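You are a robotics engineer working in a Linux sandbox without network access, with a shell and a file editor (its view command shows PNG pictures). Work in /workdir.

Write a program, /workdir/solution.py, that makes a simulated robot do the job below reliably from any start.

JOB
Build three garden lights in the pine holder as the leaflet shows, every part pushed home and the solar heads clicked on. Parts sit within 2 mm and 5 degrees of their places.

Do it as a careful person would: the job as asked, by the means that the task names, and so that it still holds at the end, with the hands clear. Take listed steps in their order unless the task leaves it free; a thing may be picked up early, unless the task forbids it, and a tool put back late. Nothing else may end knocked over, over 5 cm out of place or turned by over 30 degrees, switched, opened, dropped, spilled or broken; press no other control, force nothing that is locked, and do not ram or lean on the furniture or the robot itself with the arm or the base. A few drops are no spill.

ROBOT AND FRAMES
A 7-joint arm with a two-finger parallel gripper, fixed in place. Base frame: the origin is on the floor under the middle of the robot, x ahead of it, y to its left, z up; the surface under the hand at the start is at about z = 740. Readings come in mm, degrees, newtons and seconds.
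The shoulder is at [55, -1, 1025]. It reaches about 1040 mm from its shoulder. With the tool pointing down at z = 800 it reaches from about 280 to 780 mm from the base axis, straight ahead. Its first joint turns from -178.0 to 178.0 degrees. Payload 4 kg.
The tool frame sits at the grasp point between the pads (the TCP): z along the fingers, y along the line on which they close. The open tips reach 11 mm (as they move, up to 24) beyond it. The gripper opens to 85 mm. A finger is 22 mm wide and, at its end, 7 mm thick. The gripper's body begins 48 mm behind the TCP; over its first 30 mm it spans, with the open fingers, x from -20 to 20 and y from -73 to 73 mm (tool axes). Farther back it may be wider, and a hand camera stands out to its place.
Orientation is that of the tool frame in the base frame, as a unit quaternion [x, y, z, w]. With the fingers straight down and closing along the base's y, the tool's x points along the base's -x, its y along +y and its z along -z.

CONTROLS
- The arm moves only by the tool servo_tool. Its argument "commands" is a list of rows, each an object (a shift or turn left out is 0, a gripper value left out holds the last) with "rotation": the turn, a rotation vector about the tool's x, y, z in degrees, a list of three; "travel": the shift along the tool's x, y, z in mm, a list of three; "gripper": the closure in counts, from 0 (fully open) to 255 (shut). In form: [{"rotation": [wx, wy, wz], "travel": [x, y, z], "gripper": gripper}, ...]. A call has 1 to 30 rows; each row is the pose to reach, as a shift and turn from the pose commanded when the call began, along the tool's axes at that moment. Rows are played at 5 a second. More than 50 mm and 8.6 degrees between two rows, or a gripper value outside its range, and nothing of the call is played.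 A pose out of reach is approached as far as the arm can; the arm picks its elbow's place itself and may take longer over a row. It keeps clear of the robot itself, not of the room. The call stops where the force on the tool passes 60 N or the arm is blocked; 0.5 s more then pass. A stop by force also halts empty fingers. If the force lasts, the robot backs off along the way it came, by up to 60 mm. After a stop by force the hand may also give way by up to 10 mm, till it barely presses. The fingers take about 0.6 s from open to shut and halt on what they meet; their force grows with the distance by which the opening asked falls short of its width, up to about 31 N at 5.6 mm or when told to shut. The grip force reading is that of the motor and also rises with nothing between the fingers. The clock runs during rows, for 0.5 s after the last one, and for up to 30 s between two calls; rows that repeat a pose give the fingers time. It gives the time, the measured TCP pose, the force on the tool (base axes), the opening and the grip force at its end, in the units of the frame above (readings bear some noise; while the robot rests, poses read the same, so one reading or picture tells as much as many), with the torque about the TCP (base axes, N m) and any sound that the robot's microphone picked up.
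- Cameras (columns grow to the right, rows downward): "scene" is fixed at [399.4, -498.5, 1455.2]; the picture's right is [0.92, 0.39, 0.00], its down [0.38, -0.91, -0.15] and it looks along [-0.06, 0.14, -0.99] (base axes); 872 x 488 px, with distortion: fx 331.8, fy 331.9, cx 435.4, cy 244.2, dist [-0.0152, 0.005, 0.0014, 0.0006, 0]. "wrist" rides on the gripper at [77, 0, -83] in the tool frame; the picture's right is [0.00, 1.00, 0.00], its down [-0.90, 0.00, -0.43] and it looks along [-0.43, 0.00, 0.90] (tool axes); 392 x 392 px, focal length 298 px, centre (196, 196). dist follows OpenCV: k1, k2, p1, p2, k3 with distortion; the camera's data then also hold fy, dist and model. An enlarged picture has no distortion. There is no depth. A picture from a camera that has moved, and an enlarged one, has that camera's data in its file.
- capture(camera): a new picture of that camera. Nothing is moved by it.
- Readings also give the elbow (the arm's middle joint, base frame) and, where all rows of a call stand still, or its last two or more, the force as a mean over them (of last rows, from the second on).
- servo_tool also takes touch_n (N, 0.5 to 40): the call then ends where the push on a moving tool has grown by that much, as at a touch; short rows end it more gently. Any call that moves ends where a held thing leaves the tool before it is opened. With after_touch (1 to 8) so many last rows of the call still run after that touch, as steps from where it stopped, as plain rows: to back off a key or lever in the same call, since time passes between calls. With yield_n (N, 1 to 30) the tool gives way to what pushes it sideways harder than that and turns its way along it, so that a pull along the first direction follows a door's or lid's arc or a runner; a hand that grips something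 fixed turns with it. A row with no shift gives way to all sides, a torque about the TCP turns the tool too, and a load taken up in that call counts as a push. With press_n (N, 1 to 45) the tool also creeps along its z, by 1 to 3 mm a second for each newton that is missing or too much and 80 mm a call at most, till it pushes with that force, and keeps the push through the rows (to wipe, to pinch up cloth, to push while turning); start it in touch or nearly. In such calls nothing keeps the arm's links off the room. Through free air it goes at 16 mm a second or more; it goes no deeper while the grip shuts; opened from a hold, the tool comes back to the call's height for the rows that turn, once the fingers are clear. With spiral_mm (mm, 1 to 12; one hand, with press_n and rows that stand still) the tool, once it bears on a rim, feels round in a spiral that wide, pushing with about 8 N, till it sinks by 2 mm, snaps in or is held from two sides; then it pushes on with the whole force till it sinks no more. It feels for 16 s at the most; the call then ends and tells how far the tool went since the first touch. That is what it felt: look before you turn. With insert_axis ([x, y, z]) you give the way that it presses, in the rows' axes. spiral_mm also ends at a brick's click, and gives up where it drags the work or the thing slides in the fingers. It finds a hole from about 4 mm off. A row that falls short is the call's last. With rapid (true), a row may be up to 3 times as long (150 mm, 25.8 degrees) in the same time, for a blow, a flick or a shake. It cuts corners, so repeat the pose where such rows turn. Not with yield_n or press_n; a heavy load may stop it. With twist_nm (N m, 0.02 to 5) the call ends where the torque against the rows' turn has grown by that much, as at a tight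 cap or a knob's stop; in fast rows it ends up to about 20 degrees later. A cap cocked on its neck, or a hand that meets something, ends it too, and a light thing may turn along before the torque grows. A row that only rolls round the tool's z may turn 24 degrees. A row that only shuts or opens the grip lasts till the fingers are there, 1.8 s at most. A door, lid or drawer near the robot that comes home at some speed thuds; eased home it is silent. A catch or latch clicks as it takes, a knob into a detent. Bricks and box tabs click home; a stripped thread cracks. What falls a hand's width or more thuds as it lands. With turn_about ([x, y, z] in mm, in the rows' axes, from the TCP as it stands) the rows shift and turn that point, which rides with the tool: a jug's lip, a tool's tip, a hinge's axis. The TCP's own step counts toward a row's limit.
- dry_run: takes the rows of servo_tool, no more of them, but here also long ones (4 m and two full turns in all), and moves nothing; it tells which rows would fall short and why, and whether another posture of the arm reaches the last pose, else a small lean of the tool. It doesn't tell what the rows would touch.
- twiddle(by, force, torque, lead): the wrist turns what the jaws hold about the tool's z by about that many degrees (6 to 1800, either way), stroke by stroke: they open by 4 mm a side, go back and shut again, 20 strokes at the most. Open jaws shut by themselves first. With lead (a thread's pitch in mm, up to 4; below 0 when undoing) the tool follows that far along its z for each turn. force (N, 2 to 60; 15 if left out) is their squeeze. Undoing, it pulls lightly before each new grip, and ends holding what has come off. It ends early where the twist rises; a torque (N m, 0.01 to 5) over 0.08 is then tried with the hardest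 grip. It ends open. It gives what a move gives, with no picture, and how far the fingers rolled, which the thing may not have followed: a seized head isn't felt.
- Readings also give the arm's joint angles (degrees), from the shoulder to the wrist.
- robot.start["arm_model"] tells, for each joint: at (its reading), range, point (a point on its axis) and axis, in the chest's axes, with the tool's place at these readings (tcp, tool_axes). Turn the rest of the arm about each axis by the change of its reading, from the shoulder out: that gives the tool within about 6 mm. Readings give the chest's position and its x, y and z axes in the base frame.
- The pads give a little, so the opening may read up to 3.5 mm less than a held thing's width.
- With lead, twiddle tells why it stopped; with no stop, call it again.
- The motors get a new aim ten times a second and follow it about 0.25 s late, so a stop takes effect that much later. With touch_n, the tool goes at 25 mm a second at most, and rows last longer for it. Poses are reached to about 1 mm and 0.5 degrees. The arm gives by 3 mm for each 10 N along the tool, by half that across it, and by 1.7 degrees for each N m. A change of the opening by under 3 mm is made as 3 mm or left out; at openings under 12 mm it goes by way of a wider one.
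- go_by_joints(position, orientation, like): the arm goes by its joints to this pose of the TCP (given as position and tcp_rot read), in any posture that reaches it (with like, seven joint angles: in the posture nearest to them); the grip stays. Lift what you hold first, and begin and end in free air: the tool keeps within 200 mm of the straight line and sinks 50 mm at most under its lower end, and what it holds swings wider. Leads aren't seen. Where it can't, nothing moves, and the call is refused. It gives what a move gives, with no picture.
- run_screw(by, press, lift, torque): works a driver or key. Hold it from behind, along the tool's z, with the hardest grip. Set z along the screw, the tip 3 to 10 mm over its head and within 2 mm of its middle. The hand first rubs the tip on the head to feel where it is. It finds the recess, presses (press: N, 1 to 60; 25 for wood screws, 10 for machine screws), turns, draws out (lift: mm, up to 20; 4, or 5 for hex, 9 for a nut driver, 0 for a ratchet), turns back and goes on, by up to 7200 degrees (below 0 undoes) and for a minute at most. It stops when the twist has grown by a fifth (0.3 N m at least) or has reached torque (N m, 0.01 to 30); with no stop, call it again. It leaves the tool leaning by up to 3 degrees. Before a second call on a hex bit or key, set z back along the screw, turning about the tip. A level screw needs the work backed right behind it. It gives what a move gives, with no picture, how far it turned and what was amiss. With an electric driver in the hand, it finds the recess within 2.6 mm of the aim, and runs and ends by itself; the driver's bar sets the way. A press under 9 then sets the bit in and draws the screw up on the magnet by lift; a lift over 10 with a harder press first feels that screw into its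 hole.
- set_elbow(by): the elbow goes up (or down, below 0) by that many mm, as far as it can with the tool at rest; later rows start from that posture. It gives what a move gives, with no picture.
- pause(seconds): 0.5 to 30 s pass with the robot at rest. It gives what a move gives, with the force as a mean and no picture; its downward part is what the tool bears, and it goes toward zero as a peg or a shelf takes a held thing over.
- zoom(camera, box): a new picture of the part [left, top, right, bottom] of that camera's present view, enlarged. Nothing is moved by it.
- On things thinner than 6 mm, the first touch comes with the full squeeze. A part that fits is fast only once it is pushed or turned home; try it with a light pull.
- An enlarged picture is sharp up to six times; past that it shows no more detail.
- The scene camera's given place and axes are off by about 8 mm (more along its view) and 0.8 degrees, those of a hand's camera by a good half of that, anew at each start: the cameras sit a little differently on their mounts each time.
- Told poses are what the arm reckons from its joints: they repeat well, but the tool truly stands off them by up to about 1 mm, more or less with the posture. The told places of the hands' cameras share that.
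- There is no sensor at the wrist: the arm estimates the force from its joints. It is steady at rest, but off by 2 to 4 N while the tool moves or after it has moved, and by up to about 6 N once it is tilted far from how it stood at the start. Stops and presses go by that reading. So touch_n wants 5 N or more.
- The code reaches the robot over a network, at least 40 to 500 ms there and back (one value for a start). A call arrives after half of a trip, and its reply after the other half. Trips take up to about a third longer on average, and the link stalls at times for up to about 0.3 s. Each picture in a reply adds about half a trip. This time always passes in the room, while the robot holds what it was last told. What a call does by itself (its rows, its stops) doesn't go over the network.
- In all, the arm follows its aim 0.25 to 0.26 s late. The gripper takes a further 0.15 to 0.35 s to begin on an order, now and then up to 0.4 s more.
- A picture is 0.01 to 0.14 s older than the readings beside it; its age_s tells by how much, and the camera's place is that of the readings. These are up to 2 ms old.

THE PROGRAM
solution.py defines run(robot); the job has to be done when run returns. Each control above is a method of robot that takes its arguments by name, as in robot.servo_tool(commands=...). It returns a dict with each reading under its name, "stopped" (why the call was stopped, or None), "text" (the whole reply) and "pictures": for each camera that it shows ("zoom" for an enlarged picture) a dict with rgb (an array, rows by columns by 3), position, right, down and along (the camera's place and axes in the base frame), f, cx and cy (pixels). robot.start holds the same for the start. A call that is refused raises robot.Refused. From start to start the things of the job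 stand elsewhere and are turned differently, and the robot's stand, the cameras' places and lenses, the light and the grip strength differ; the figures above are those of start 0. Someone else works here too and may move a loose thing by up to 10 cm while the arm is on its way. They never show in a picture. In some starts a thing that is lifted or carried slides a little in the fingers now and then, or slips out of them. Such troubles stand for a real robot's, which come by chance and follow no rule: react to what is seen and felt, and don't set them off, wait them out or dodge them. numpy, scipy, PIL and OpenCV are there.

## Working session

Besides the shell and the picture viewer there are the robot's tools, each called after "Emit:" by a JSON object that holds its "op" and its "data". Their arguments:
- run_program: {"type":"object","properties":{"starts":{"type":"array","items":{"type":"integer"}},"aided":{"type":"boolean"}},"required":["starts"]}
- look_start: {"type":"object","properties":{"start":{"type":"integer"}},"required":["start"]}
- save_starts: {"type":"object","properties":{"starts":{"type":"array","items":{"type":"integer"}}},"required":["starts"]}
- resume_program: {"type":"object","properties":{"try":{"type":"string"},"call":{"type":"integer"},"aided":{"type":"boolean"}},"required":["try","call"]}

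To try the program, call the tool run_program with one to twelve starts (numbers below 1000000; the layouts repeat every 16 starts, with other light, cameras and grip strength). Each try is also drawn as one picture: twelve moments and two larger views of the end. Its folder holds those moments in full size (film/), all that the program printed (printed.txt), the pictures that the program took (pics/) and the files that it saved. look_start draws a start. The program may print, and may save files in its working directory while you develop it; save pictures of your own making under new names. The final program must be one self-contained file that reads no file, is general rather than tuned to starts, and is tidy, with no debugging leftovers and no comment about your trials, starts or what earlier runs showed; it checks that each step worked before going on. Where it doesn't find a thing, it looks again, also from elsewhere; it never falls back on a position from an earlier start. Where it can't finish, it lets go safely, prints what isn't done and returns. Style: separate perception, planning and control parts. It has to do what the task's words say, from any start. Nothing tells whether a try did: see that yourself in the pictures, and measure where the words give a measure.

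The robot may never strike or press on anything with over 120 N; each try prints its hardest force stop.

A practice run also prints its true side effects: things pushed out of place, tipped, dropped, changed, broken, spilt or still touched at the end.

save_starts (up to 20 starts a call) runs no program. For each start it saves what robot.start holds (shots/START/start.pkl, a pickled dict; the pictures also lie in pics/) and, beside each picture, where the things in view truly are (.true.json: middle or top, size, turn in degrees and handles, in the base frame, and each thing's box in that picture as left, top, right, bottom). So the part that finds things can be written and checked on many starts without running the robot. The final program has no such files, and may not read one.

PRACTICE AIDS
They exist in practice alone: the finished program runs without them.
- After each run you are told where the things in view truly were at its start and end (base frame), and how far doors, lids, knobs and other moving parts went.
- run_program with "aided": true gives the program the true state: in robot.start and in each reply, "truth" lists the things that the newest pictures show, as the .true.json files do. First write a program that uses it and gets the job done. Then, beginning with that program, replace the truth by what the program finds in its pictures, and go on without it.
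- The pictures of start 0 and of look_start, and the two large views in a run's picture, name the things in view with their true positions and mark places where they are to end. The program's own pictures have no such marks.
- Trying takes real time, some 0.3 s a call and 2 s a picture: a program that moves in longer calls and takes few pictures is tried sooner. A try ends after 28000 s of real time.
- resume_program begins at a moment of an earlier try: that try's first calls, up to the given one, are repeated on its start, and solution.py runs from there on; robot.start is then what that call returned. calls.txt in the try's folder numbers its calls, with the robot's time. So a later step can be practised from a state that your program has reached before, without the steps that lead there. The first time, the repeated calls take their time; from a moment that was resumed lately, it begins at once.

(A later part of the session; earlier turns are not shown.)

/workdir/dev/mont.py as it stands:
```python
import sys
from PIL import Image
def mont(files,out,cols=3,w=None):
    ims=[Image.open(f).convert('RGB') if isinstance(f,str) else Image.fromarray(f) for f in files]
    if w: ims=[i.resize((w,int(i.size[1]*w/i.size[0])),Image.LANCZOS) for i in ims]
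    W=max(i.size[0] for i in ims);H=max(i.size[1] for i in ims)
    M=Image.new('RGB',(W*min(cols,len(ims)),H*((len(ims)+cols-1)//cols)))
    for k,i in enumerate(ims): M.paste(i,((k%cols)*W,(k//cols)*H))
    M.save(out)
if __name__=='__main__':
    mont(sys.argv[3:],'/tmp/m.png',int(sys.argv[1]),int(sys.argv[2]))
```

View /tmp/m.png

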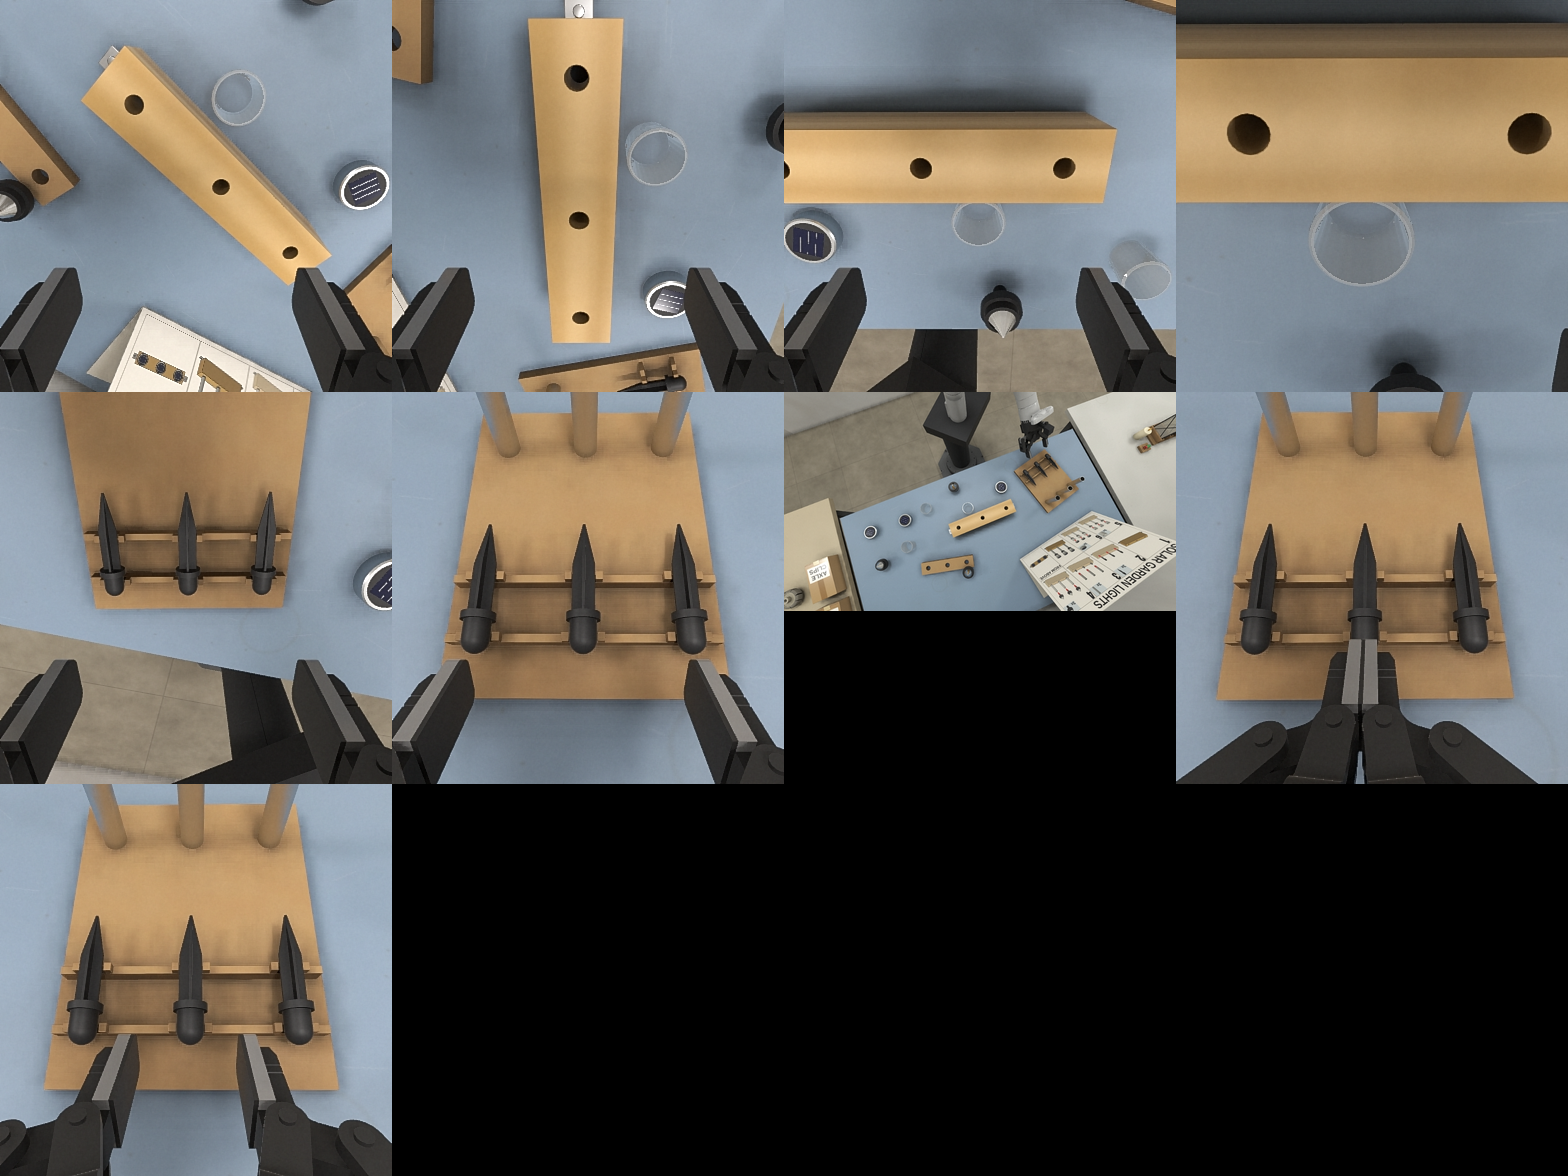

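```bash
cd /workdir; cat > dev/ex.py <<'E'
import time, os, pickle
import numpy as np
from scipy.spatial.transform import Rotation as Rot
def pose(r): return np.array(r['position'],float), Rot.from_quat(r['tcp_rot']).as_matrix()
def ori(az,tilt=0):
    R=Rot.from_euler('z',az,degrees=True).as_matrix()@np.array([[1,0,0],[0,-1,0],[0,0,-1.]])
    return R@Rot.from_euler('y',tilt,degrees=True).as_matrix()
def proj(c,P):
    d=np.array(P,float)-c['position'];z=d@np.array(c['along'])
    return np.stack([c['cx']+c['f']*(d@np.array(c['right']))/z,c['cy']+c['f']*(d@np.array(c['down']))/z],-1),z
class Ex:
    def __init__(s,robot):
        s.robot=robot;s.last=robot.start;s.log=open('log.txt','w');s.pics={}
        if 'position' not in s.last: s.last=robot.pause(seconds=0.5)
    def say(s,*a): print(*a,file=s.log,flush=True)
    def rep(s,tag,r):
        s.say(tag,{k:v for k,v in r.items() if k not in('text','truth','pictures','elbow','chest position','chest axes',"joints allow a turn about the tool's z of")})
        if 'position' in r: s.last=r
        return r
    def go(s,p=None,R=None,g=None,step=45,**k):
        while True:
            p0,R0=pose(s.last)
            d=np.zeros(3) if p is None else R0.T@(np.array(p)-p0)
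            w=np.zeros(3) if R is None else Rot.from_matrix(R0.T@R).as_rotvec(degrees=True)
            n=int(max(np.linalg.norm(d)/step,np.linalg.norm(w)/8))+1
            kk={} if g is None else dict(gripper=g)
            r=s.rep('go',s.robot.servo_tool(commands=[dict(travel=list(d*i/n),rotation=list(w*i/n),**kk) for i in range(1,min(n,30)+1)],**k))
            if n<=30 or r['stopped']: return r
    def cap(s,name,cam='wrist'):
        r=s.robot.capture(camera=cam);c=r['pictures'][cam];s.keep(name,c,r);return c
    def keep(s,name,c,r):
        from PIL import Image
        c=dict(c);c['read']={k:s.last[k] for k in('position','tcp_rot','opening','joint angles')};c['truth']=r.get('truth')
        s.pics[name]=c;Image.fromarray(c['rgb']).save(f'x_{name}.png');pickle.dump(c,open(f'x_{name}.pkl','wb'))
    def zoom(s,name,P,half,c,cam='wrist'):
        (u,v),z=proj(c,P);h=half*c['f']/z
        H,W=c['rgb'].shape[:2]
        box=[max(0,u-h),max(0,v-h),min(W,u+h),min(H,v+h)]
        try:
            r=s.robot.zoom(camera=cam,box=[int(round(b)) for b in box]);s.keep(name,r['pictures']['zoom'],r)
        except Exception as e: s.say('zoom',name,box,e)
    def look(s,name,P,az,tilt,dist,half):
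        R=ori(az,tilt);al=R@np.array([-.55,0,.835])
        s.go(np.array(P)-al*dist-R@np.array([77,0,-83]),R)
        c=s.cap(name+'_w');s.zoom(name,P,half,c);return c
E
cat > solution.py <<'E'
import sys; sys.path.insert(0,'/workdir/dev')
from ex import *
def run(robot):
    e=Ex(robot)
    e.go([330,-470,1000],ori(-135))
    H=[390,-470,815]
    for i,(az,t,d) in enumerate([(-135,0,300),(-90,20,260),(-45,0,300),(0,-10,330),(45,0,280),(90,10,400)]):
        e.look(f'hold{i}',H,az,t,d,150)
    e.go([563,-137,1000],ori(-31))
    S=[563,-137,773]
    c=e.look('sp0',S,-31,33,170,60); e.zoom('sp0b',[535,-120,773],25,c)
    e.go([563,-137,950],ori(-121))
    c=e.look('sp1',[527,-197,773],-121,-25,200,60); e.zoom('sp1b',[499,-180,773],25,c)
    e.go([563,-137,950],ori(-121))
    e.look('st0',[648,-270,802],-121,-20,220,65)
    e.go([500,-300,1000],ori(-121))
    e.look('st1',[684,-209,852],-31,25,170,25)
    e.go([500,-300,1000],ori(-31))
    e.look('hd0',[419,-289,760],-31,25,170,35)
    e.go([419,-289,950],ori(90))
    e.look('hd1',[419,-289,750],110,-30,200,35)
    e.go([300,-300,950],ori(45))
    e.look('rf1',[213,-381,777],45,-40,200,42)
    e.go([300,-300,950],ori(45))
    e.look('rf0',[213,-381,790],45,10,200,42)
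    e.look('ln0',[139,-522,762],45,0,200,42)
    e.look('ln1',[139,-522,762],0,-30,200,42)
    e.go([250,-500,1000],ori(-60))
    e.go([330,-480,1100],ori(-60,80))
    c=e.cap('sc0','scene')
    e.go([330,-480,1100],ori(-60,80)@Rot.from_euler('z',-90,degrees=True).as_matrix())
    c=e.cap('sc1','scene')
E
```

```text
(no output)
```

Emit:
{"op": "run_program", "data": {"starts": [0]}}

```text
start 0: the program ran to its end; ended at 84 s after 64 calls; force stops 0; side effects: none; picture: runs/004_start0/film.png
truly, at the start (base frame, mm): ground spike middle [599.0, -77.0, 773.0], turned -121.0 degrees; steel stem middle [720.0, -149.0, 802.0], turned -121.0 degrees; reflector base middle [213.0, -381.0, 777.0], turned 116.0 degrees; ribbed lens middle [137.0, -705.0, 762.0], turned 10.0 degrees; ground spike middle [563.0, -137.0, 773.0], turned -121.0 degrees; steel stem middle [684.0, -209.0, 802.0], turned -121.0 degrees; reflector base middle [70.0, -815.0, 777.0], turned -115.0 degrees; ribbed lens middle [314.0, -446.0, 762.0], turned -133.0 degrees; ground spike middle [527.0, -197.0, 773.0], turned -121.0 degrees; steel stem middle [648.0, -270.0, 802.0], turned -121.0 degrees; reflector base middle [425.0, -699.0, 777.0], turned 94.0 degrees; ribbed lens middle [139.0, -522.0, 762.0], turned 150.0 degrees; solar head middle [419.0, -289.0, 750.0], turned -151.0 degrees; solar head middle [-57.0, -720.0, 750.0], turned -79.0 degrees; solar head middle [65.0, -609.0, 750.0], turned 93.0 degrees
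truly, at the end (base frame, mm): ground spike middle [599.0, -77.0, 773.0], turned -121.0 degrees; steel stem middle [720.0, -149.0, 802.0], turned -121.0 degrees; ribbed lens middle [137.0, -705.0, 762.0], turned 10.0 degrees; ground spike middle [563.0, -137.0, 773.0], turned -121.0 degrees; steel stem middle [684.0, -209.0, 802.0], turned -121.0 degrees; reflector base middle [70.0, -815.0, 777.0], turned -115.0 degrees; ribbed lens middle [314.0, -446.0, 762.0], turned -133.0 degrees; ground spike middle [527.0, -197.0, 773.0], turned -121.0 degrees; steel stem middle [648.0, -270.0, 802.0], turned -121.0 degrees; reflector base middle [425.0, -699.0, 777.0], turned 94.0 degrees; ribbed lens middle [139.0, -522.0, 762.0], turned 150.0 degrees; solar head middle [419.0, -289.0, 750.0], turned -151.0 degrees; solar head middle [-57.0, -720.0, 750.0], turned -79.0 degrees; solar head middle [65.0, -609.0, 750.0], turned 93.0 degrees; dish block middle [330.0, -711.0, 751.0], turned -149.0 degrees
```

```bash
cd /workdir/runs/004_start0; python3 ../../dev/mont.py 4 392 x_{sp0,sp0b,sp1,sp1b,st0,st1,hd0,hd1,rf0,rf1,ln0,ln1}.png; cp /tmp/m.png /tmp/m1.png;  python3 ../../dev/mont.py 2 872 x_sc0.png x_sc1.png; cut -c1-260 log.txt | awk -F"'time_s'" '{print $2}' | sed "s/'ft_force.*joint//" | tail -22
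```

```text
: 25.2, 'position': [391.4, -373.4, 1086.1], 'tcp_rot': [0.704, 0.705, 0.059, -0.066],  angles': [-27.3, 39.4, 58.1, 56.1, 
: 29.9, 'position': [562.8, -137.0, 1000.8], 'tcp_rot': [0.963, -0.27, 0.001, 0.002],  angles': [21.9, 51.7, 86.0, 74.8, -
: 31.8, 'position': [548.1, -127.2, 831.7], 'tcp_rot': [0.925, -0.253, 0.274, 0.073],  angles': [41.0, 59.7, 79.4, 126.7, -10
: 36.4, 'position': [563.2, -137.3, 950.2], 'tcp_rot': [-0.492, 0.87, -0.001, -0.001],  angles': [22.9, 57.3, 87.9, 80.5, -
: 37.9, 'position': [493.0, -252.2, 833.7], 'tcp_rot': [-0.481, 0.848, 0.109, 0.194],  angles': [-9.8, 61.0, 68.6, 91.9, -72.
: 40.5, 'position': [563.6, -137.5, 950.2], 'tcp_rot': [-0.489, 0.872, -0.003, -0.004],  angles': [23.0, 57.2, 87.7, 80.4, 
: 42.6, 'position': [609.8, -334.1, 880.7], 'tcp_rot': [-0.486, 0.856, 0.087, 0.152],  angles': [-19.9, 66.9, 67.6, 50.9, -7
: 44.8, 'position': [500.1, -299.4, 1001.0], 'tcp_rot': [-0.493, 0.87, -0.003, 0.004],  angles': [1.6, 53.2, 87.1, 72.7, -54.
: 47.9, 'position': [674.4, -204.1, 909.1], 'tcp_rot': [0.942, -0.261, 0.201, 0.061],  angles': [20.4, 54.4, 71.0, 85.6, -62.
: 50.3, 'position': [499.7, -300.5, 999.5], 'tcp_rot': [0.964, -0.266, 0.005, -0.001],  angles': [-0.9, 45.8, 72.2, 72.7, -4
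: 52.4, 'position': [409.9, -283.2, 820.5], 'tcp_rot': [0.941, -0.264, 0.205, 0.058],  angles': [2.2, 44.7, 65.8, 130.3, -95.1
: 57.0, 'position': [419.0, -289.2, 950.7], 'tcp_rot': [0.706, 0.708, 0.001, -0.001],  angles': [-2.1, 34.7, 59.7, 93.1, -31.
: 59.2, 'position': [395.1, -222.9, 805.4], 'tcp_rot': [0.553, 0.791, -0.152, 0.213],  angles': [9.7, 35.7, 33.7, 136.2, -45
: 62.5, 'position': [299.9, -300.2, 949.6], 'tcp_rot': [0.924, 0.383, 0.004, -0.003],  angles': [-1.6, 29.8, 73.5, 107.5, -31
: 64.3, 'position': [268.3, -326.7, 820.3], 'tcp_rot': [0.869, 0.357, -0.316, 0.133],  angles': [15.9, 65.2, 73.7, 118.3, -33
: 66.9, 'position': [300.2, -299.2, 950.6], 'tcp_rot': [0.923, 0.385, -0.002, -0.001],  angles': [-0.9, 29.6, 73.5, 107.5, -
: 68.4, 'position': [225.8, -368.3, 877.1], 'tcp_rot': [0.92, 0.382, 0.079, -0.034],  angles': [-34.1, 38.3, 59.4, 106.8, 
: 70.8, 'position': [162.2, -498.4, 845.2], 'tcp_rot': [0.924, 0.383, 0.003, 0.0],  angles': [-46.4, 49.9, 57.8, 91.4, -45
: 73.6, 'position': [209.3, -522.0, 819.1], 'tcp_rot': [0.965, -0.003, -0.263, 0.001],  angles': [-30.1, 74.8, 77.1, 70.8, -40
: 76.9, 'position': [248.5, -500.2, 1000.6], 'tcp_rot': [0.867, -0.499, 0.002, -0.004],  angles': [-34.5, 53.6, 86.8, 71.4
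: 79.8, 'position': [329.8, -479.7, 1100.4], 'tcp_rot': [0.661, -0.384, 0.557, 0.324],  angles': [-2.8, 56.6, 103.9, 140.6, -1
: 83.5, 'position': [330.3, -479.8, 1099.2], 'tcp_rot': [0.74, 0.203, 0.166, 0.619],  angles': [-13.7, 82.6, 125.5, 140.1, -14
```

View /tmp/m1.png

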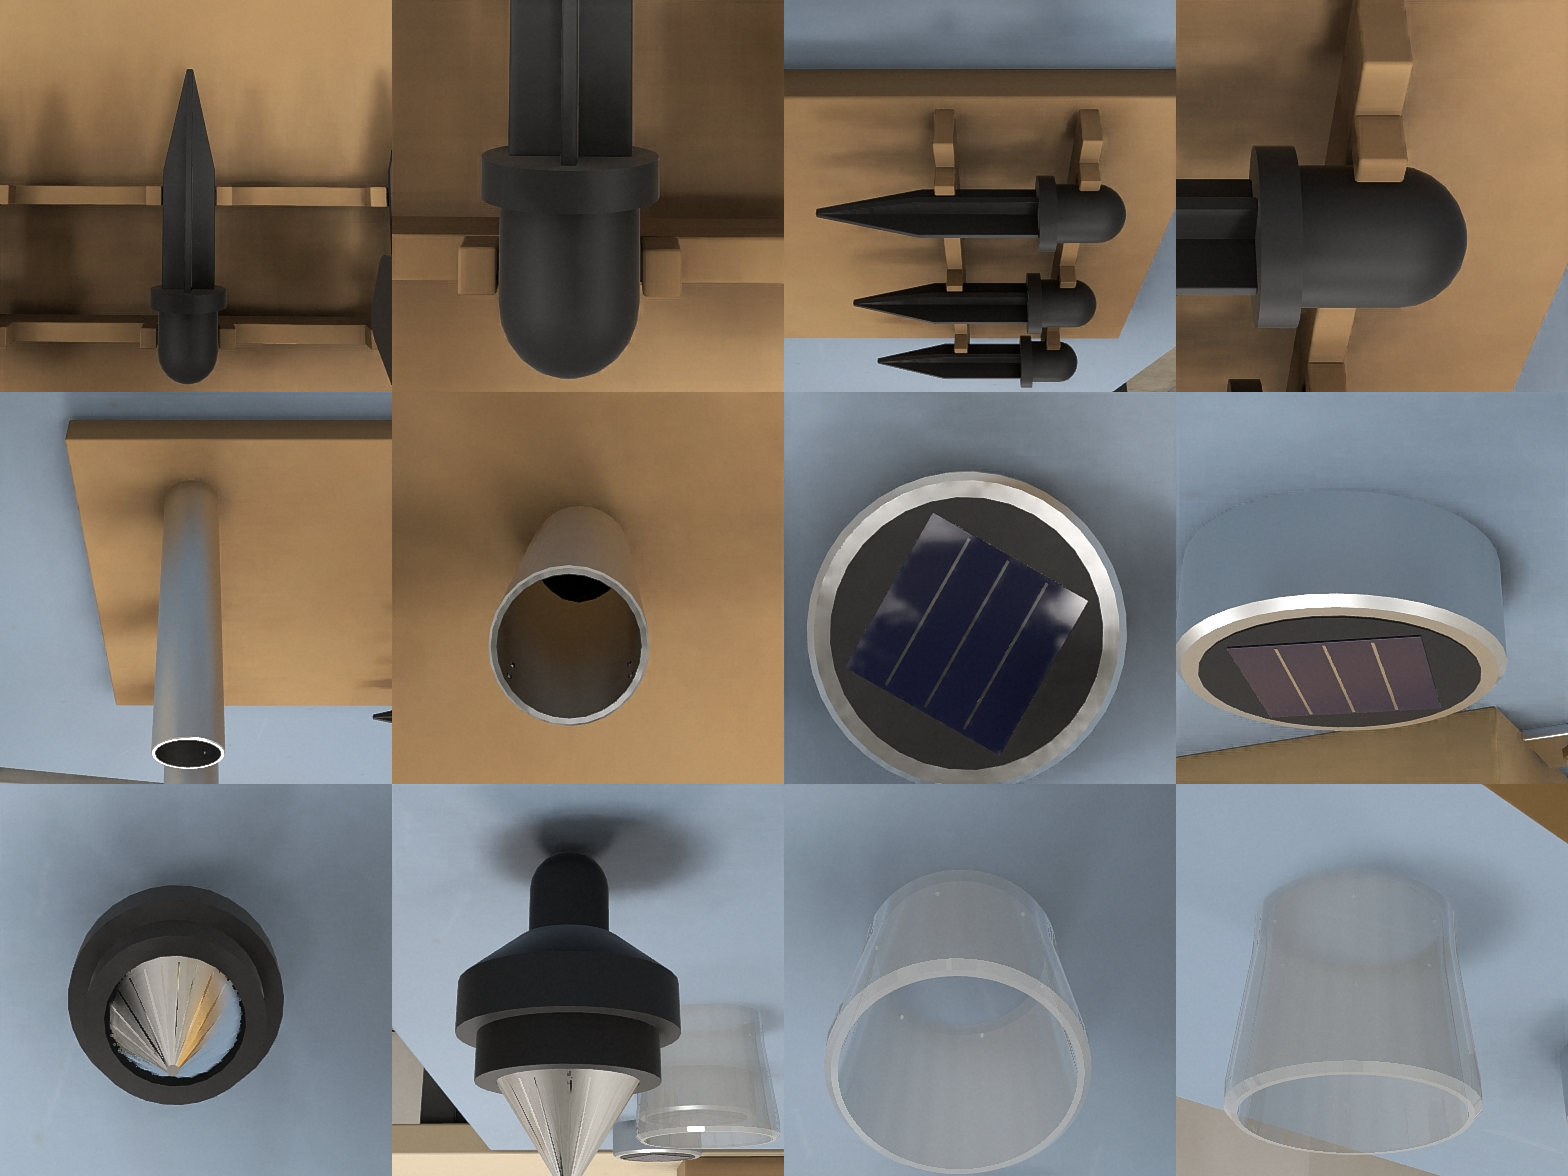

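View /tmp/m.png

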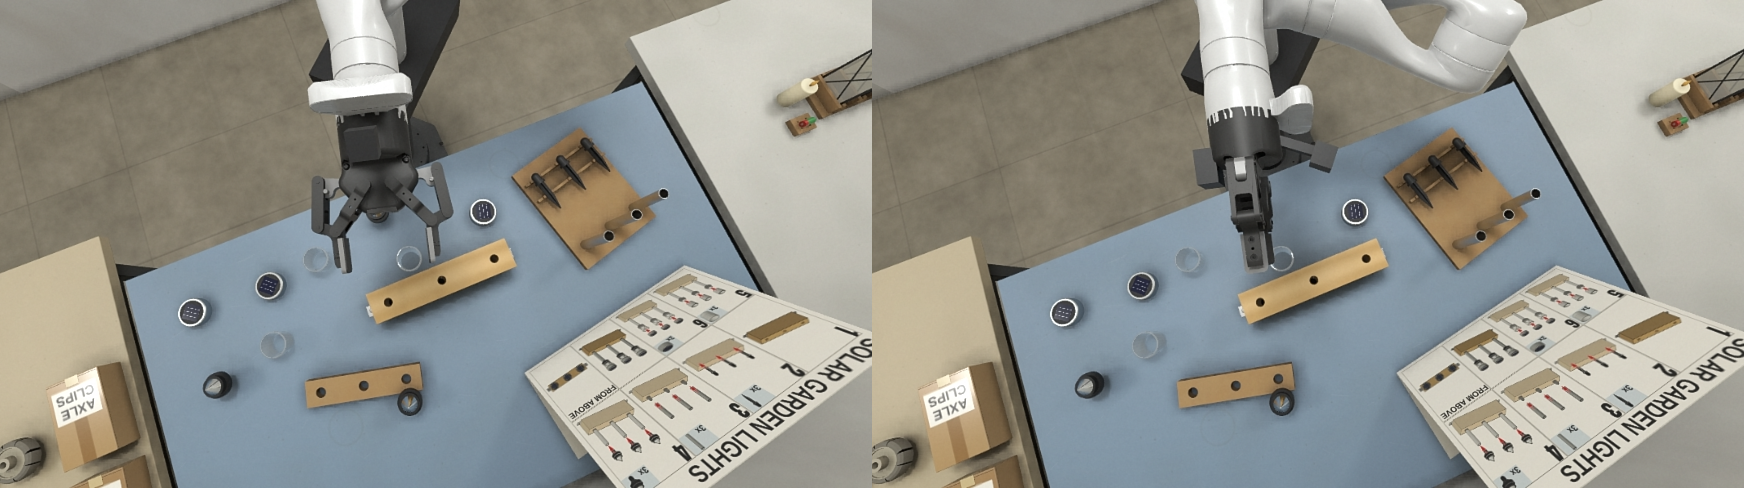

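```bash
cd /workdir; cat > dev/cal0.py <<'E'
import sys,pickle,cv2,numpy as np
sys.path.insert(0,'/workdir/dev')
from scipy.spatial.transform import Rotation as Rot
from scipy.optimize import least_squares
from scipy import ndimage as ndi
D='/workdir/runs/004_start0/'
def L(n): return pickle.load(open(D+f'x_{n}.pkl','rb'))
def cam(c,x):
    R=np.array([c['right'],c['down'],c['along']]).T
    U,_,V=np.linalg.svd(R);R=U@V
    return np.array(c['position'])+R@x[:3],R@Rot.from_rotvec(x[3:6],degrees=True).as_matrix()
def proj(c,x,P):
    p,R=cam(c,x);d=(P-p)@R
    return d[...,:2]/d[...,2:]*c['f']*(1+x[6])+[c['cx'],c['cy']]-0.5
def ray(c,x,uv):
    p,R=cam(c,x);d=np.r_[(np.array(uv)+.5-[c['cx'],c['cy']])/(c['f']*(1+x[6])),1];return p,R@d
def back(c,x,uv,z):
    p,d=ray(c,x,uv);return p+d*(z-p[2])/d[2]
if __name__=='__main__':
  obs=[];H0=[]
  for i in range(6):
    c=L(f'hold{i}_w');im=c['rgb'].astype(float)
    pine=((im[...,0]-im[...,2])>60)&(im[...,0]>150)
    lab,n=ndi.label(pine);k=np.argmax(np.bincount(lab.ravel())[1:])+1
    m=lab==k;h=ndi.binary_fill_holes(m)&~m;lab,n=ndi.label(h)
    for k in range(1,n+1):
        if (lab==k).sum()<40: continue
        mm=ndi.binary_dilation(lab==k,iterations=2);ring=ndi.binary_dilation(mm)&~mm
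        hi=np.median(im[...,0][ring]);w=np.clip((hi*.9-im[...,0])/(hi*.4),0,1)*mm
        v,u=ndi.center_of_mass(w);P=back(c,np.zeros(7),(u,v),820)
        j=[j for j,q in enumerate(H0) if np.linalg.norm(q-P)<40]
        if not j:H0.append(P);j=[len(H0)-1]
        obs.append((c,j[0],np.array([u,v])))
  for wf in (1000,1):
    def res(x): return np.r_[np.concatenate([proj(c,x,x[7+3*j:10+3*j])-uv for c,j,uv in obs]),x[:3]/4*.3,x[3:6]/.45*.3,x[6]*wf]
    s=least_squares(res,np.r_[np.zeros(7),np.ravel(H0)]);x=s.x
    np.set_printoptions(precision=3,suppress=True,linewidth=150)
    print(x[:7],x[7:].reshape(-1,3),s.fun[:-7]);H=x[7:].reshape(-1,3);print([np.linalg.norm(H[i]-H[i-1]) for i in range(3)])
    print(np.sqrt(np.diag(np.linalg.inv(s.jac.T@s.jac)))*.3)
    if wf>1:np.save('/workdir/dev/cal0.npy',x[:7])
  print({k:v for k,v in L('sp0').items() if k!='rgb'})
E
python3 dev/cal0.py
```

```text
[ 3.49  -5.317 -0.733  0.331 -0.056 -0.193 -0.   ] [[ 313.674 -541.087  815.066]
 [ 391.057 -463.201  814.811]
 [ 468.455 -385.277  814.536]] [-0.02   0.077 -0.036  0.144 -0.038  0.163 -0.014 -0.105 -0.004 -0.019 -0.031  0.227  0.097 -0.048  0.016 -0.027 -0.032 -0.01   0.354 -0.149  0.167
 -0.073 -0.017 -0.119 -0.049  0.043 -0.102  0.038 -0.165  0.061 -0.009 -0.224 -0.056 -0.141 -0.074  0.043]
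[np.float64(219.6224951192643), np.float64(109.79285171525902), np.float64(109.829644979585)]
[0.578 0.612 1.928 0.099 0.09  0.304 0.    0.629 0.621 0.57  0.147 0.15  0.569 0.661 0.701 0.581]
[ 3.534 -5.424 -0.887  0.396 -0.06  -0.192 -0.01 ] [[ 312.99  -541.765  815.272]
 [ 391.09  -463.138  814.91 ]
 [ 469.204 -384.54   814.75 ]] [-0.033  0.039 -0.027  0.154 -0.053  0.114 -0.026 -0.112 -0.004 -0.031 -0.039  0.221  0.143  0.003  0.02  -0.017 -0.028  0.049  0.297 -0.137  0.159
 -0.097 -0.066 -0.128 -0.02   0.014 -0.097  0.061 -0.141  0.054  0.004 -0.189 -0.054 -0.158 -0.048  0.054]
[np.float64(221.63611177567552), np.float64(110.82416025001623), np.float64(110.81204506879388)]
[0.588 0.643 1.951 0.156 0.091 0.304 0.017 1.396 1.388 0.688 0.161 0.191 0.603 1.516 1.521 0.706]
{'position': array([ 563.7, -137.7,  942.6]), 'right': array([-0.509, -0.861, -0.004]), 'down': array([-0.854,  0.506, -0.126]), 'along': array([ 0.111, -0.061, -0.992]), 'f': 549.1, 'cx': 195.1, 'cy': 123.3, 'age_s': 0.034, 'read': {'position': [548.1, -127.2, 831.7], 'tcp_rot': [0.925, -0.253, 0.274, 0.073], 'opening': 85.3, 'joint angles': [41.0, 59.7, 79.4, 126.7, -103.8, 46.6, 67.4]}, 'truth': None}
```

```bash
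cd /workdir; cat > dev/geo.py <<'E'
from cal0 import *
from mont import mont
x=np.load('/workdir/dev/cal0.npy')
def circ(o,a,r,h,n=120):
    a=np.array(a,float);u=np.cross(a,[.3,.5,.1]);u/=np.linalg.norm(u);v=np.cross(a,u);t=np.linspace(0,2*np.pi,n,endpoint=False)
    return np.array(o)+a*h+r*(np.outer(np.cos(t),u)+np.outer(np.sin(t),v))
def draw(n,o,a,prof,S=2):
    c=L(n);im=c['rgb'];im=(255*(im/255.)**.6).astype(np.uint8);im=cv2.resize(im,None,fx=S,fy=S,interpolation=cv2.INTER_CUBIC)
    for k,(r,h) in enumerate(prof):
        for u,v in (proj(c,x,circ(o,a,r,h,48))+.5)*S-.5: cv2.circle(im,(int(round(u)),int(round(v))),1,[(255,0,0),(0,255,0),(255,255,0),(255,0,255)][k%4],-1)
    return im
if __name__=='__main__':
    a=np.array([np.cos(np.radians(-31)),np.sin(np.radians(-31)),0])
    sp=[(1,0),(9.3,9.3),(9.3,22),(11.5,22),(11.5,28),(8.5,65),(1,95)]
    rf=[(1,0),(9.3,9.3),(9.3,22),(11,22),(24,31),(24,42),(19.5,42),(19.5,52),(15,52),(1,74)]
    ln=[(23,0),(20,0),(23,10),(26,45),(23,45)]
    hd=[(29.5,0),(29.5,18),(28,20),(25,20)]
    mont([draw('sp0',np.array([563,-137,773])-47.5*a,a,sp),draw('rf1',[213,-381,740],[0,0,1],rf),draw('ln0',[139,-522,740],[0,0,1],ln),draw('hd1',[419,-289,740],[0,0,1],hd)],'/tmp/m.png',2)
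E
cd dev; python3 geo.py
```

```text
(no output)
```

View /tmp/m.png

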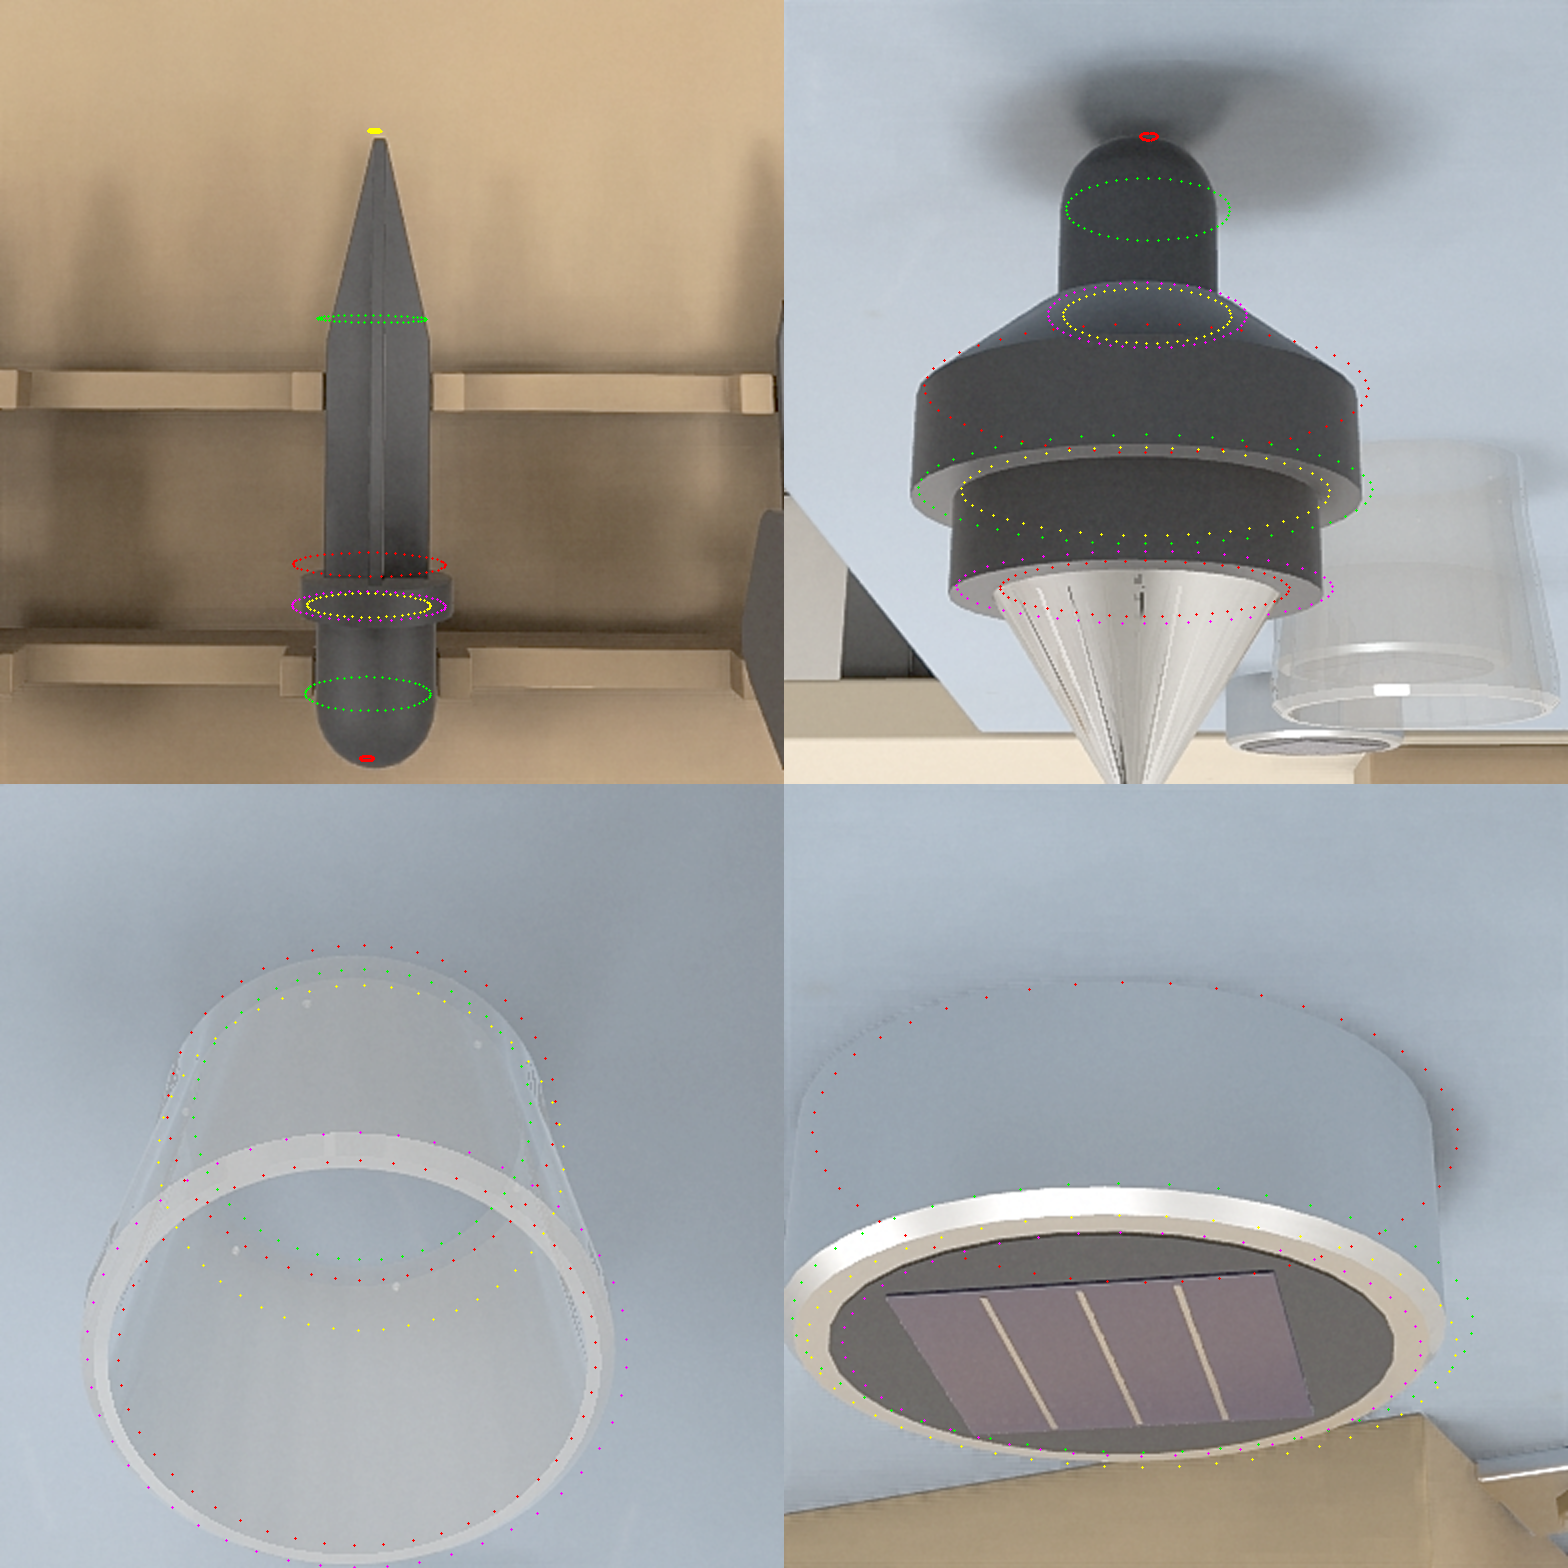

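```bash
cd /workdir
cat > dev/kin.py <<'E'
import numpy as np
from scipy.spatial.transform import Rotation as Rot
class Kin:
    def __init__(s,start):
        m=start['arm_model'];c=np.array(start['chest position'])
        s.at=np.array(m['at']);s.pt=np.array(m['point'])+c;s.ax=np.array(m['axis']);s.ax/=np.linalg.norm(s.ax,axis=1)[:,None]
        s.tcp=np.array(m['tcp'])+c;s.R=np.array(m['tool_axes']).T
    def fk(s,q):
        R=np.eye(3);t=np.zeros(3);P=[];A=[]
        for i in range(7):
            P.append(R@s.pt[i]+t);A.append(R@s.ax[i])
            Ri=Rot.from_rotvec(s.ax[i]*(q[i]-s.at[i]),degrees=True).as_matrix()
            t=t+R@(s.pt[i]-Ri@s.pt[i]);R=R@Ri
        return R@s.tcp+t,R@s.R,np.array(P),np.array(A)
if __name__=='__main__':
    import pickle
    np.set_printoptions(precision=3,suppress=True)
    for st in (0,3):
        k=Kin(pickle.load(open(f'/workdir/shots/{st}/start.pkl','rb')))
        print(*k.fk(np.zeros(7)),sep='\n')
        print(k.fk([-18.3, 35.6, -27.7, 142.0, 131.4, 51.4, -159.7])[0],[499.7, -100.1, 850.3])
E
python3 dev/kin.py
cat > solution.py <<'E'
import sys; sys.path.insert(0,'/workdir/dev')
from ex import *
def run(robot):
    e=Ex(robot)
    def J(p,R,like):
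        try: return e.rep('joints',robot.go_by_joints(position=list(map(float,p)),orientation=list(Rot.from_matrix(R).as_quat()),like=like))
        except robot.Refused as x: e.say('refused',x)
    def P(t=.5): return e.rep('pause',robot.pause(seconds=t))
    J([450,-330,1050],ori(-40),[-40,25,0,70,0,85,0]);P();P();P(2)
    for d in ([.3,0,0],[.3,0,0],[.3,0,0],[-.5,0,0],[0,1,0],[0,-1,0],[0,0,30],[0,0,-30],[30,0,0],[-30,0,0]):
        e.say(d);e.rep('step',robot.servo_tool(commands=[dict(travel=d)]));P();
    a=np.array([np.cos(np.radians(-31)),np.sin(np.radians(-31)),0]);up=np.array([0,0,1.])
    o=np.array([563,-137,773])-47.5*a
    R=ori(-31,35)
    corner=o+24*a-5.5*up
    tcp=corner-R@[-11,0,23]
    J(tcp+[0,0,120],R,[-14,0,0,130,0,20,0])
    e.go(g=110);P()
    e.go(tcp+[0,0,30],R);P();e.cap('a0')
    e.go(tcp,R,step=10,touch_n=8);P();e.cap('a1')
    e.go(g=255);P();e.cap('a2')
    e.go(tcp+[0,0,170],R);c=e.cap('a3')
    hole=np.array([391.1,-463.2,815])
    R2=ori(135,-55)
    off=R.T@(o+27*a-tcp)
    t2=hole-R2@off
    e.say('axis',R2@R.T@a)
    R2=ori(-45,-55);t2=hole-R2@off
    e.say('axis',R2@R.T@a)
    e.rep('dry',robot.dry_run(commands=[dict(travel=[0,0,0])]))
    R2=ori(100,-55);t2=hole-R2@off
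    if not J(t2+[0,0,110],R2,[-40,0,0,120,40,20,120]): return
    e.go(t2+[0,0,80],R2);P();e.cap('a4');c=e.cap('s0','scene');e.zoom('s1',t2+[0,0,80]-R2[:,2]*70,130,c,'scene')
    e.go(t2+[0,0,20],R2,step=5,touch_n=8);P();e.cap('a5')
    e.go(g=110);P();e.cap('a6')
    e.go(t2+[0,0,100],R2)
    e.look('a7',hole+[0,0,10],100,-25,200,25)
E
```

```text
[  60.152    1.405 2069.386]
[[-1. -0. -0.]
 [ 0. -1. -0.]
 [-0. -0.  1.]]
[[  60.1      0.1    896.4  ]
 [  60.077   -5.246 1024.8  ]
 [  60.109  -11.644 1235.135]
 [  60.123   -5.327 1445.572]
 [  60.145    1.087 1653.964]
 [  60.11     1.242 1759.886]
 [  60.084    1.406 1927.386]]
[[ 0.  0.  1.]
 [-0.  1.  0.]
 [-0.  0. -1.]
 [ 0.  1.  0.]
 [ 0. -0. -1.]
 [ 0.  1.  0.]
 [ 0.  0. -1.]]
[ 499.425 -100.489  850.108] [499.7, -100.1, 850.3]
[  59.972    1.529 2069.407]
[[-1.  0. -0.]
 [-0. -1.  0.]
 [-0.  0.  1.]]
[[  60.       0.1    896.4  ]
 [  60.045   -5.282 1024.8  ]
 [  60.031  -11.685 1235.249]
 [  59.977   -5.286 1445.553]
 [  59.919    1.054 1654.016]
 [  59.959    1.203 1759.907]
 [  59.972    1.475 1927.307]]
[[ 0.  0.  1.]
 [-0.  1.  0.]
 [ 0. -0. -1.]
 [-0.  1. -0.]
 [-0. -0. -1.]
 [-0.  1. -0.]
 [ 0. -0. -1.]]
[ 499.409 -100.578  850.138] [499.7, -100.1, 850.3]
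```

Emit:
{"op": "run_program", "data": {"starts": [0], "aided": true}}

```text
start 0: the program ran to its end; ended at 76 s after 55 calls; force stops 0; side effects: none; picture: runs/005_start0/film.png
truly, at the start (base frame, mm): ground spike middle [599.0, -77.0, 773.0], turned -121.0 degrees; steel stem middle [720.0, -149.0, 802.0], turned -121.0 degrees; reflector base middle [213.0, -381.0, 777.0], turned 116.0 degrees; ribbed lens middle [137.0, -705.0, 762.0], turned 10.0 degrees; ground spike middle [563.0, -137.0, 773.0], turned -121.0 degrees; steel stem middle [684.0, -209.0, 802.0], turned -121.0 degrees; reflector base middle [70.0, -815.0, 777.0], turned -115.0 degrees; ribbed lens middle [314.0, -446.0, 762.0], turned -133.0 degrees; ground spike middle [527.0, -197.0, 773.0], turned -121.0 degrees; steel stem middle [648.0, -270.0, 802.0], turned -121.0 degrees; reflector base middle [425.0, -699.0, 777.0], turned 94.0 degrees; ribbed lens middle [139.0, -522.0, 762.0], turned 150.0 degrees; solar head middle [419.0, -289.0, 750.0], turned -151.0 degrees; solar head middle [-57.0, -720.0, 750.0], turned -79.0 degrees; solar head middle [65.0, -609.0, 750.0], turned 93.0 degrees
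truly, at the end (base frame, mm): ground spike middle [599.0, -77.0, 773.0], turned -121.0 degrees; steel stem middle [720.0, -149.0, 802.0], turned -121.0 degrees; reflector base middle [213.0, -381.0, 777.0], turned 116.0 degrees; ribbed lens middle [137.0, -705.0, 762.0], turned 10.0 degrees; ground spike middle [393.0, -463.0, 794.0], turned 16.0 degrees; steel stem middle [684.0, -209.0, 802.0], turned -121.0 degrees; reflector base middle [70.0, -815.0, 777.0], turned -115.0 degrees; ribbed lens middle [314.0, -446.0, 762.0], turned -133.0 degrees; ground spike middle [527.0, -197.0, 773.0], turned -121.0 degrees; steel stem middle [648.0, -270.0, 802.0], turned -121.0 degrees; reflector base middle [425.0, -699.0, 777.0], turned 94.0 degrees; ribbed lens middle [139.0, -522.0, 762.0], turned 150.0 degrees; solar head middle [419.0, -289.0, 750.0], turned -151.0 degrees; solar head middle [-57.0, -720.0, 750.0], turned -79.0 degrees; solar head middle [65.0, -609.0, 750.0], turned 93.0 degrees; dish block middle [330.0, -711.0, 751.0], turned -149.0 degrees
```

```bash
cd /workdir/runs/005_start0; cat > /workdir/dev/sl.sh <<'E'
sed -e "s/'stopped': None, //; s/'time_s'://; s/'position'://; s/'tcp_rot': \[[^]]*\],//; s/'ft_force'/F/; s/'mean force': \[[^]]*\],//; s/'moment': \[[^]]*\],//; s/'opening'/o/; s/'gripper_force'/g/; s/'joint angles'/q/; s/[,{}]//g" $1
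E
bash ../../dev/sl.sh log.txt | sed '/^pause/s/o:.*//; /^step/s/o:.*//'; python3 ../../dev/mont.py 4 392 x_a[0-7].png; cp /tmp/m.png /tmp/m1.png
```

```text
joints  5.8  [450.1 -330.4 1049.7]  F: [-0.9 -0.5 0.9]  o: 85.3 g: 0.1 q: [-38.8 28.3 2.6 68.2 -1.0 83.7 1.0]
pause  7.0  [450.0 -330.5 1049.9]  F: [-1.0 -0.5 0.8]   
pause  8.1  [450.0 -330.5 1049.9]  F: [-1.0 -0.5 0.8]   
pause  10.8  [450.0 -330.5 1049.9]  F: [-1.0 -0.5 0.8]   
[0.3 0 0]
step  11.7  [450.0 -330.5 1049.9]  F: [-1.0 -0.5 0.8]  
pause  12.9  [450.0 -330.5 1049.9]  F: [-1.0 -0.5 0.9]   
[0.3 0 0]
step  13.7  [450.0 -330.5 1049.9]  F: [-1.1 -0.5 0.9]  
pause  14.9  [450.0 -330.5 1049.9]  F: [-1.1 -0.4 0.9]   
[0.3 0 0]
step  15.8  [450.0 -330.5 1049.9]  F: [-1.0 -0.5 0.8]  
pause  17.0  [450.0 -330.5 1049.9]  F: [-1.0 -0.5 0.9]   
[-0.5 0 0]
step  17.9  [450.0 -330.5 1049.9]  F: [-1.1 -0.5 0.9]  
pause  19.0  [450.0 -330.5 1049.9]  F: [-1.1 -0.4 0.9]   
[0 1 0]
step  19.9  [450.0 -330.5 1049.9]  F: [-1.0 -0.5 0.9]  
pause  21.1  [450.0 -330.5 1049.9]  F: [-1.1 -0.5 0.9]   
[0 -1 0]
step  21.9  [450.0 -330.5 1049.9]  F: [-1.0 -0.5 1.0]  
pause  23.1  [450.0 -330.5 1049.9]  F: [-1.0 -0.5 0.9]   
[0 0 30]
step  24.0  [450.1 -330.8 1019.8]  F: [-0.6 1.6 2.1]  
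pause  25.2  [450.0 -330.7 1019.9]  F: [-0.5 1.1 1.5]   
[0 0 -30]
step  26.1  [449.7 -330.6 1050.1]  F: [0.0 0.5 -0.5]  
pause  27.2  [449.8 -330.6 1049.6]  F: [-0.4 0.8 -0.2]   
[30 0 0]
step  28.1  [472.7 -349.8 1050.2]  F: [-2.1 0.9 1.4]  
pause  29.3  [472.7 -349.7 1050.1]  F: [-2.0 1.4 0.9]   
[-30 0 0]
step  30.1  [450.3 -330.2 1050.5]  F: [0.2 0.4 0.6]  
pause  31.3  [450.2 -330.2 1050.0]  F: [0.0 2.1 0.4]   
joints  36.2  [539.3 -122.9 912.9]  F: [-1.9 0.1 0.8]  o: 85.3 g: 0.2 q: [21.3 22.0 34.9 124.7 8.2 4.5 -31.2]
go  37.6  [539.5 -122.8 913.0]  F: [-1.9 0.2 0.8]   o: 48.4 g: 0.1 q: [21.3 22.0 34.8 124.6 8.2 4.6 -31.2]
pause  38.8  [539.5 -122.8 913.0]  F: [-1.9 0.2 0.7]   
go  40.1  [539.8 -123.3 822.4]  F: [-0.1 -0.8 0.3]  o: 48.1 g: 0.1 q: [15.7 36.1 29.2 129.7 5.5 -14.7 -32.7]
pause  41.3  [539.7 -123.0 822.7]  F: [-0.3 -0.6 0.4]   
go  43.5  [539.0 -122.3 791.8]  F: [2.2 1.5 1.2]  o: 48.1 g: 0.1 q: [14.2 41.0 27.3 130.2 4.5 -19.6 -33.8]
pause  44.7  [538.9 -122.3 791.9]  F: [2.2 1.4 1.2]   
go  47.1  [539.0 -122.2 792.8]  F: [0.7 1.2 2.9]   o: 22.9 g: 30.3 q: [14.4 40.8 27.5 129.9 4.5 -18.9 -33.7]
pause  48.2  [538.9 -122.2 792.8]  F: [0.7 1.2 3.0]   
go  50.1  [539.1 -123.8 962.4]  F: [-0.4 0.0 0.6]  o: 22.9 g: 31.1 q: [25.9 15.8 39.4 120.6 7.9 14.5 -28.6]
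axis [-1.49828531e-16 -1.50103075e-17 -1.00000000e+00]
axis [ 1.49828531e-16  1.50103075e-17 -1.00000000e+00]
dry 'every row is in reach': ''
joints  61.6  [387.1 -444.0 932.9]  F: [2.5 2.9 -0.1]  o: 22.9 g: 31.0 q: [7.0 41.8 61.1 126.1 -7.6 -12.7 140.0]
go  62.6  [387.4 -443.7 900.9]  F: [1.5 2.5 1.5]  o: 22.9 g: 30.6 q: [4.2 46.1 56.9 127.2 -10.2 -17.5 139.1]
pause  63.8  [387.7 -443.8 901.3]  F: [0.9 2.4 1.5]   
go  68.6  [388.5 -443.3 842.8]  F: [3.3 3.7 1.9]  o: 22.9 g: 31.4 q: [-0.3 54.2 49.8 128.0 -12.8 -26.3 135.4]
pause  69.7  [388.5 -443.4 842.7]  F: [3.4 3.6 1.4]   
go  71.4  [388.5 -443.4 842.7]  F: [1.7 2.3 1.9]   o: 48.4 g: 0.0 q: [-0.3 54.2 49.8 128.0 -12.8 -26.2 135.4]
pause  72.6  [388.5 -443.4 842.7]  F: [1.7 2.2 1.9]   
go  74.2  [387.4 -443.7 921.7]  F: [1.3 2.7 0.1]  o: 48.4 g: 0.0 q: [6.4 43.7 59.9 126.5 -9.1 -14.4 139.9]
go  75.7  [379.9 -398.7 887.9]  F: [-2.0 -0.1 -0.9]  o: 48.4 g: 0.0 q: [-17.9 29.3 34.3 111.8 -5.8 22.2 150.9]
```

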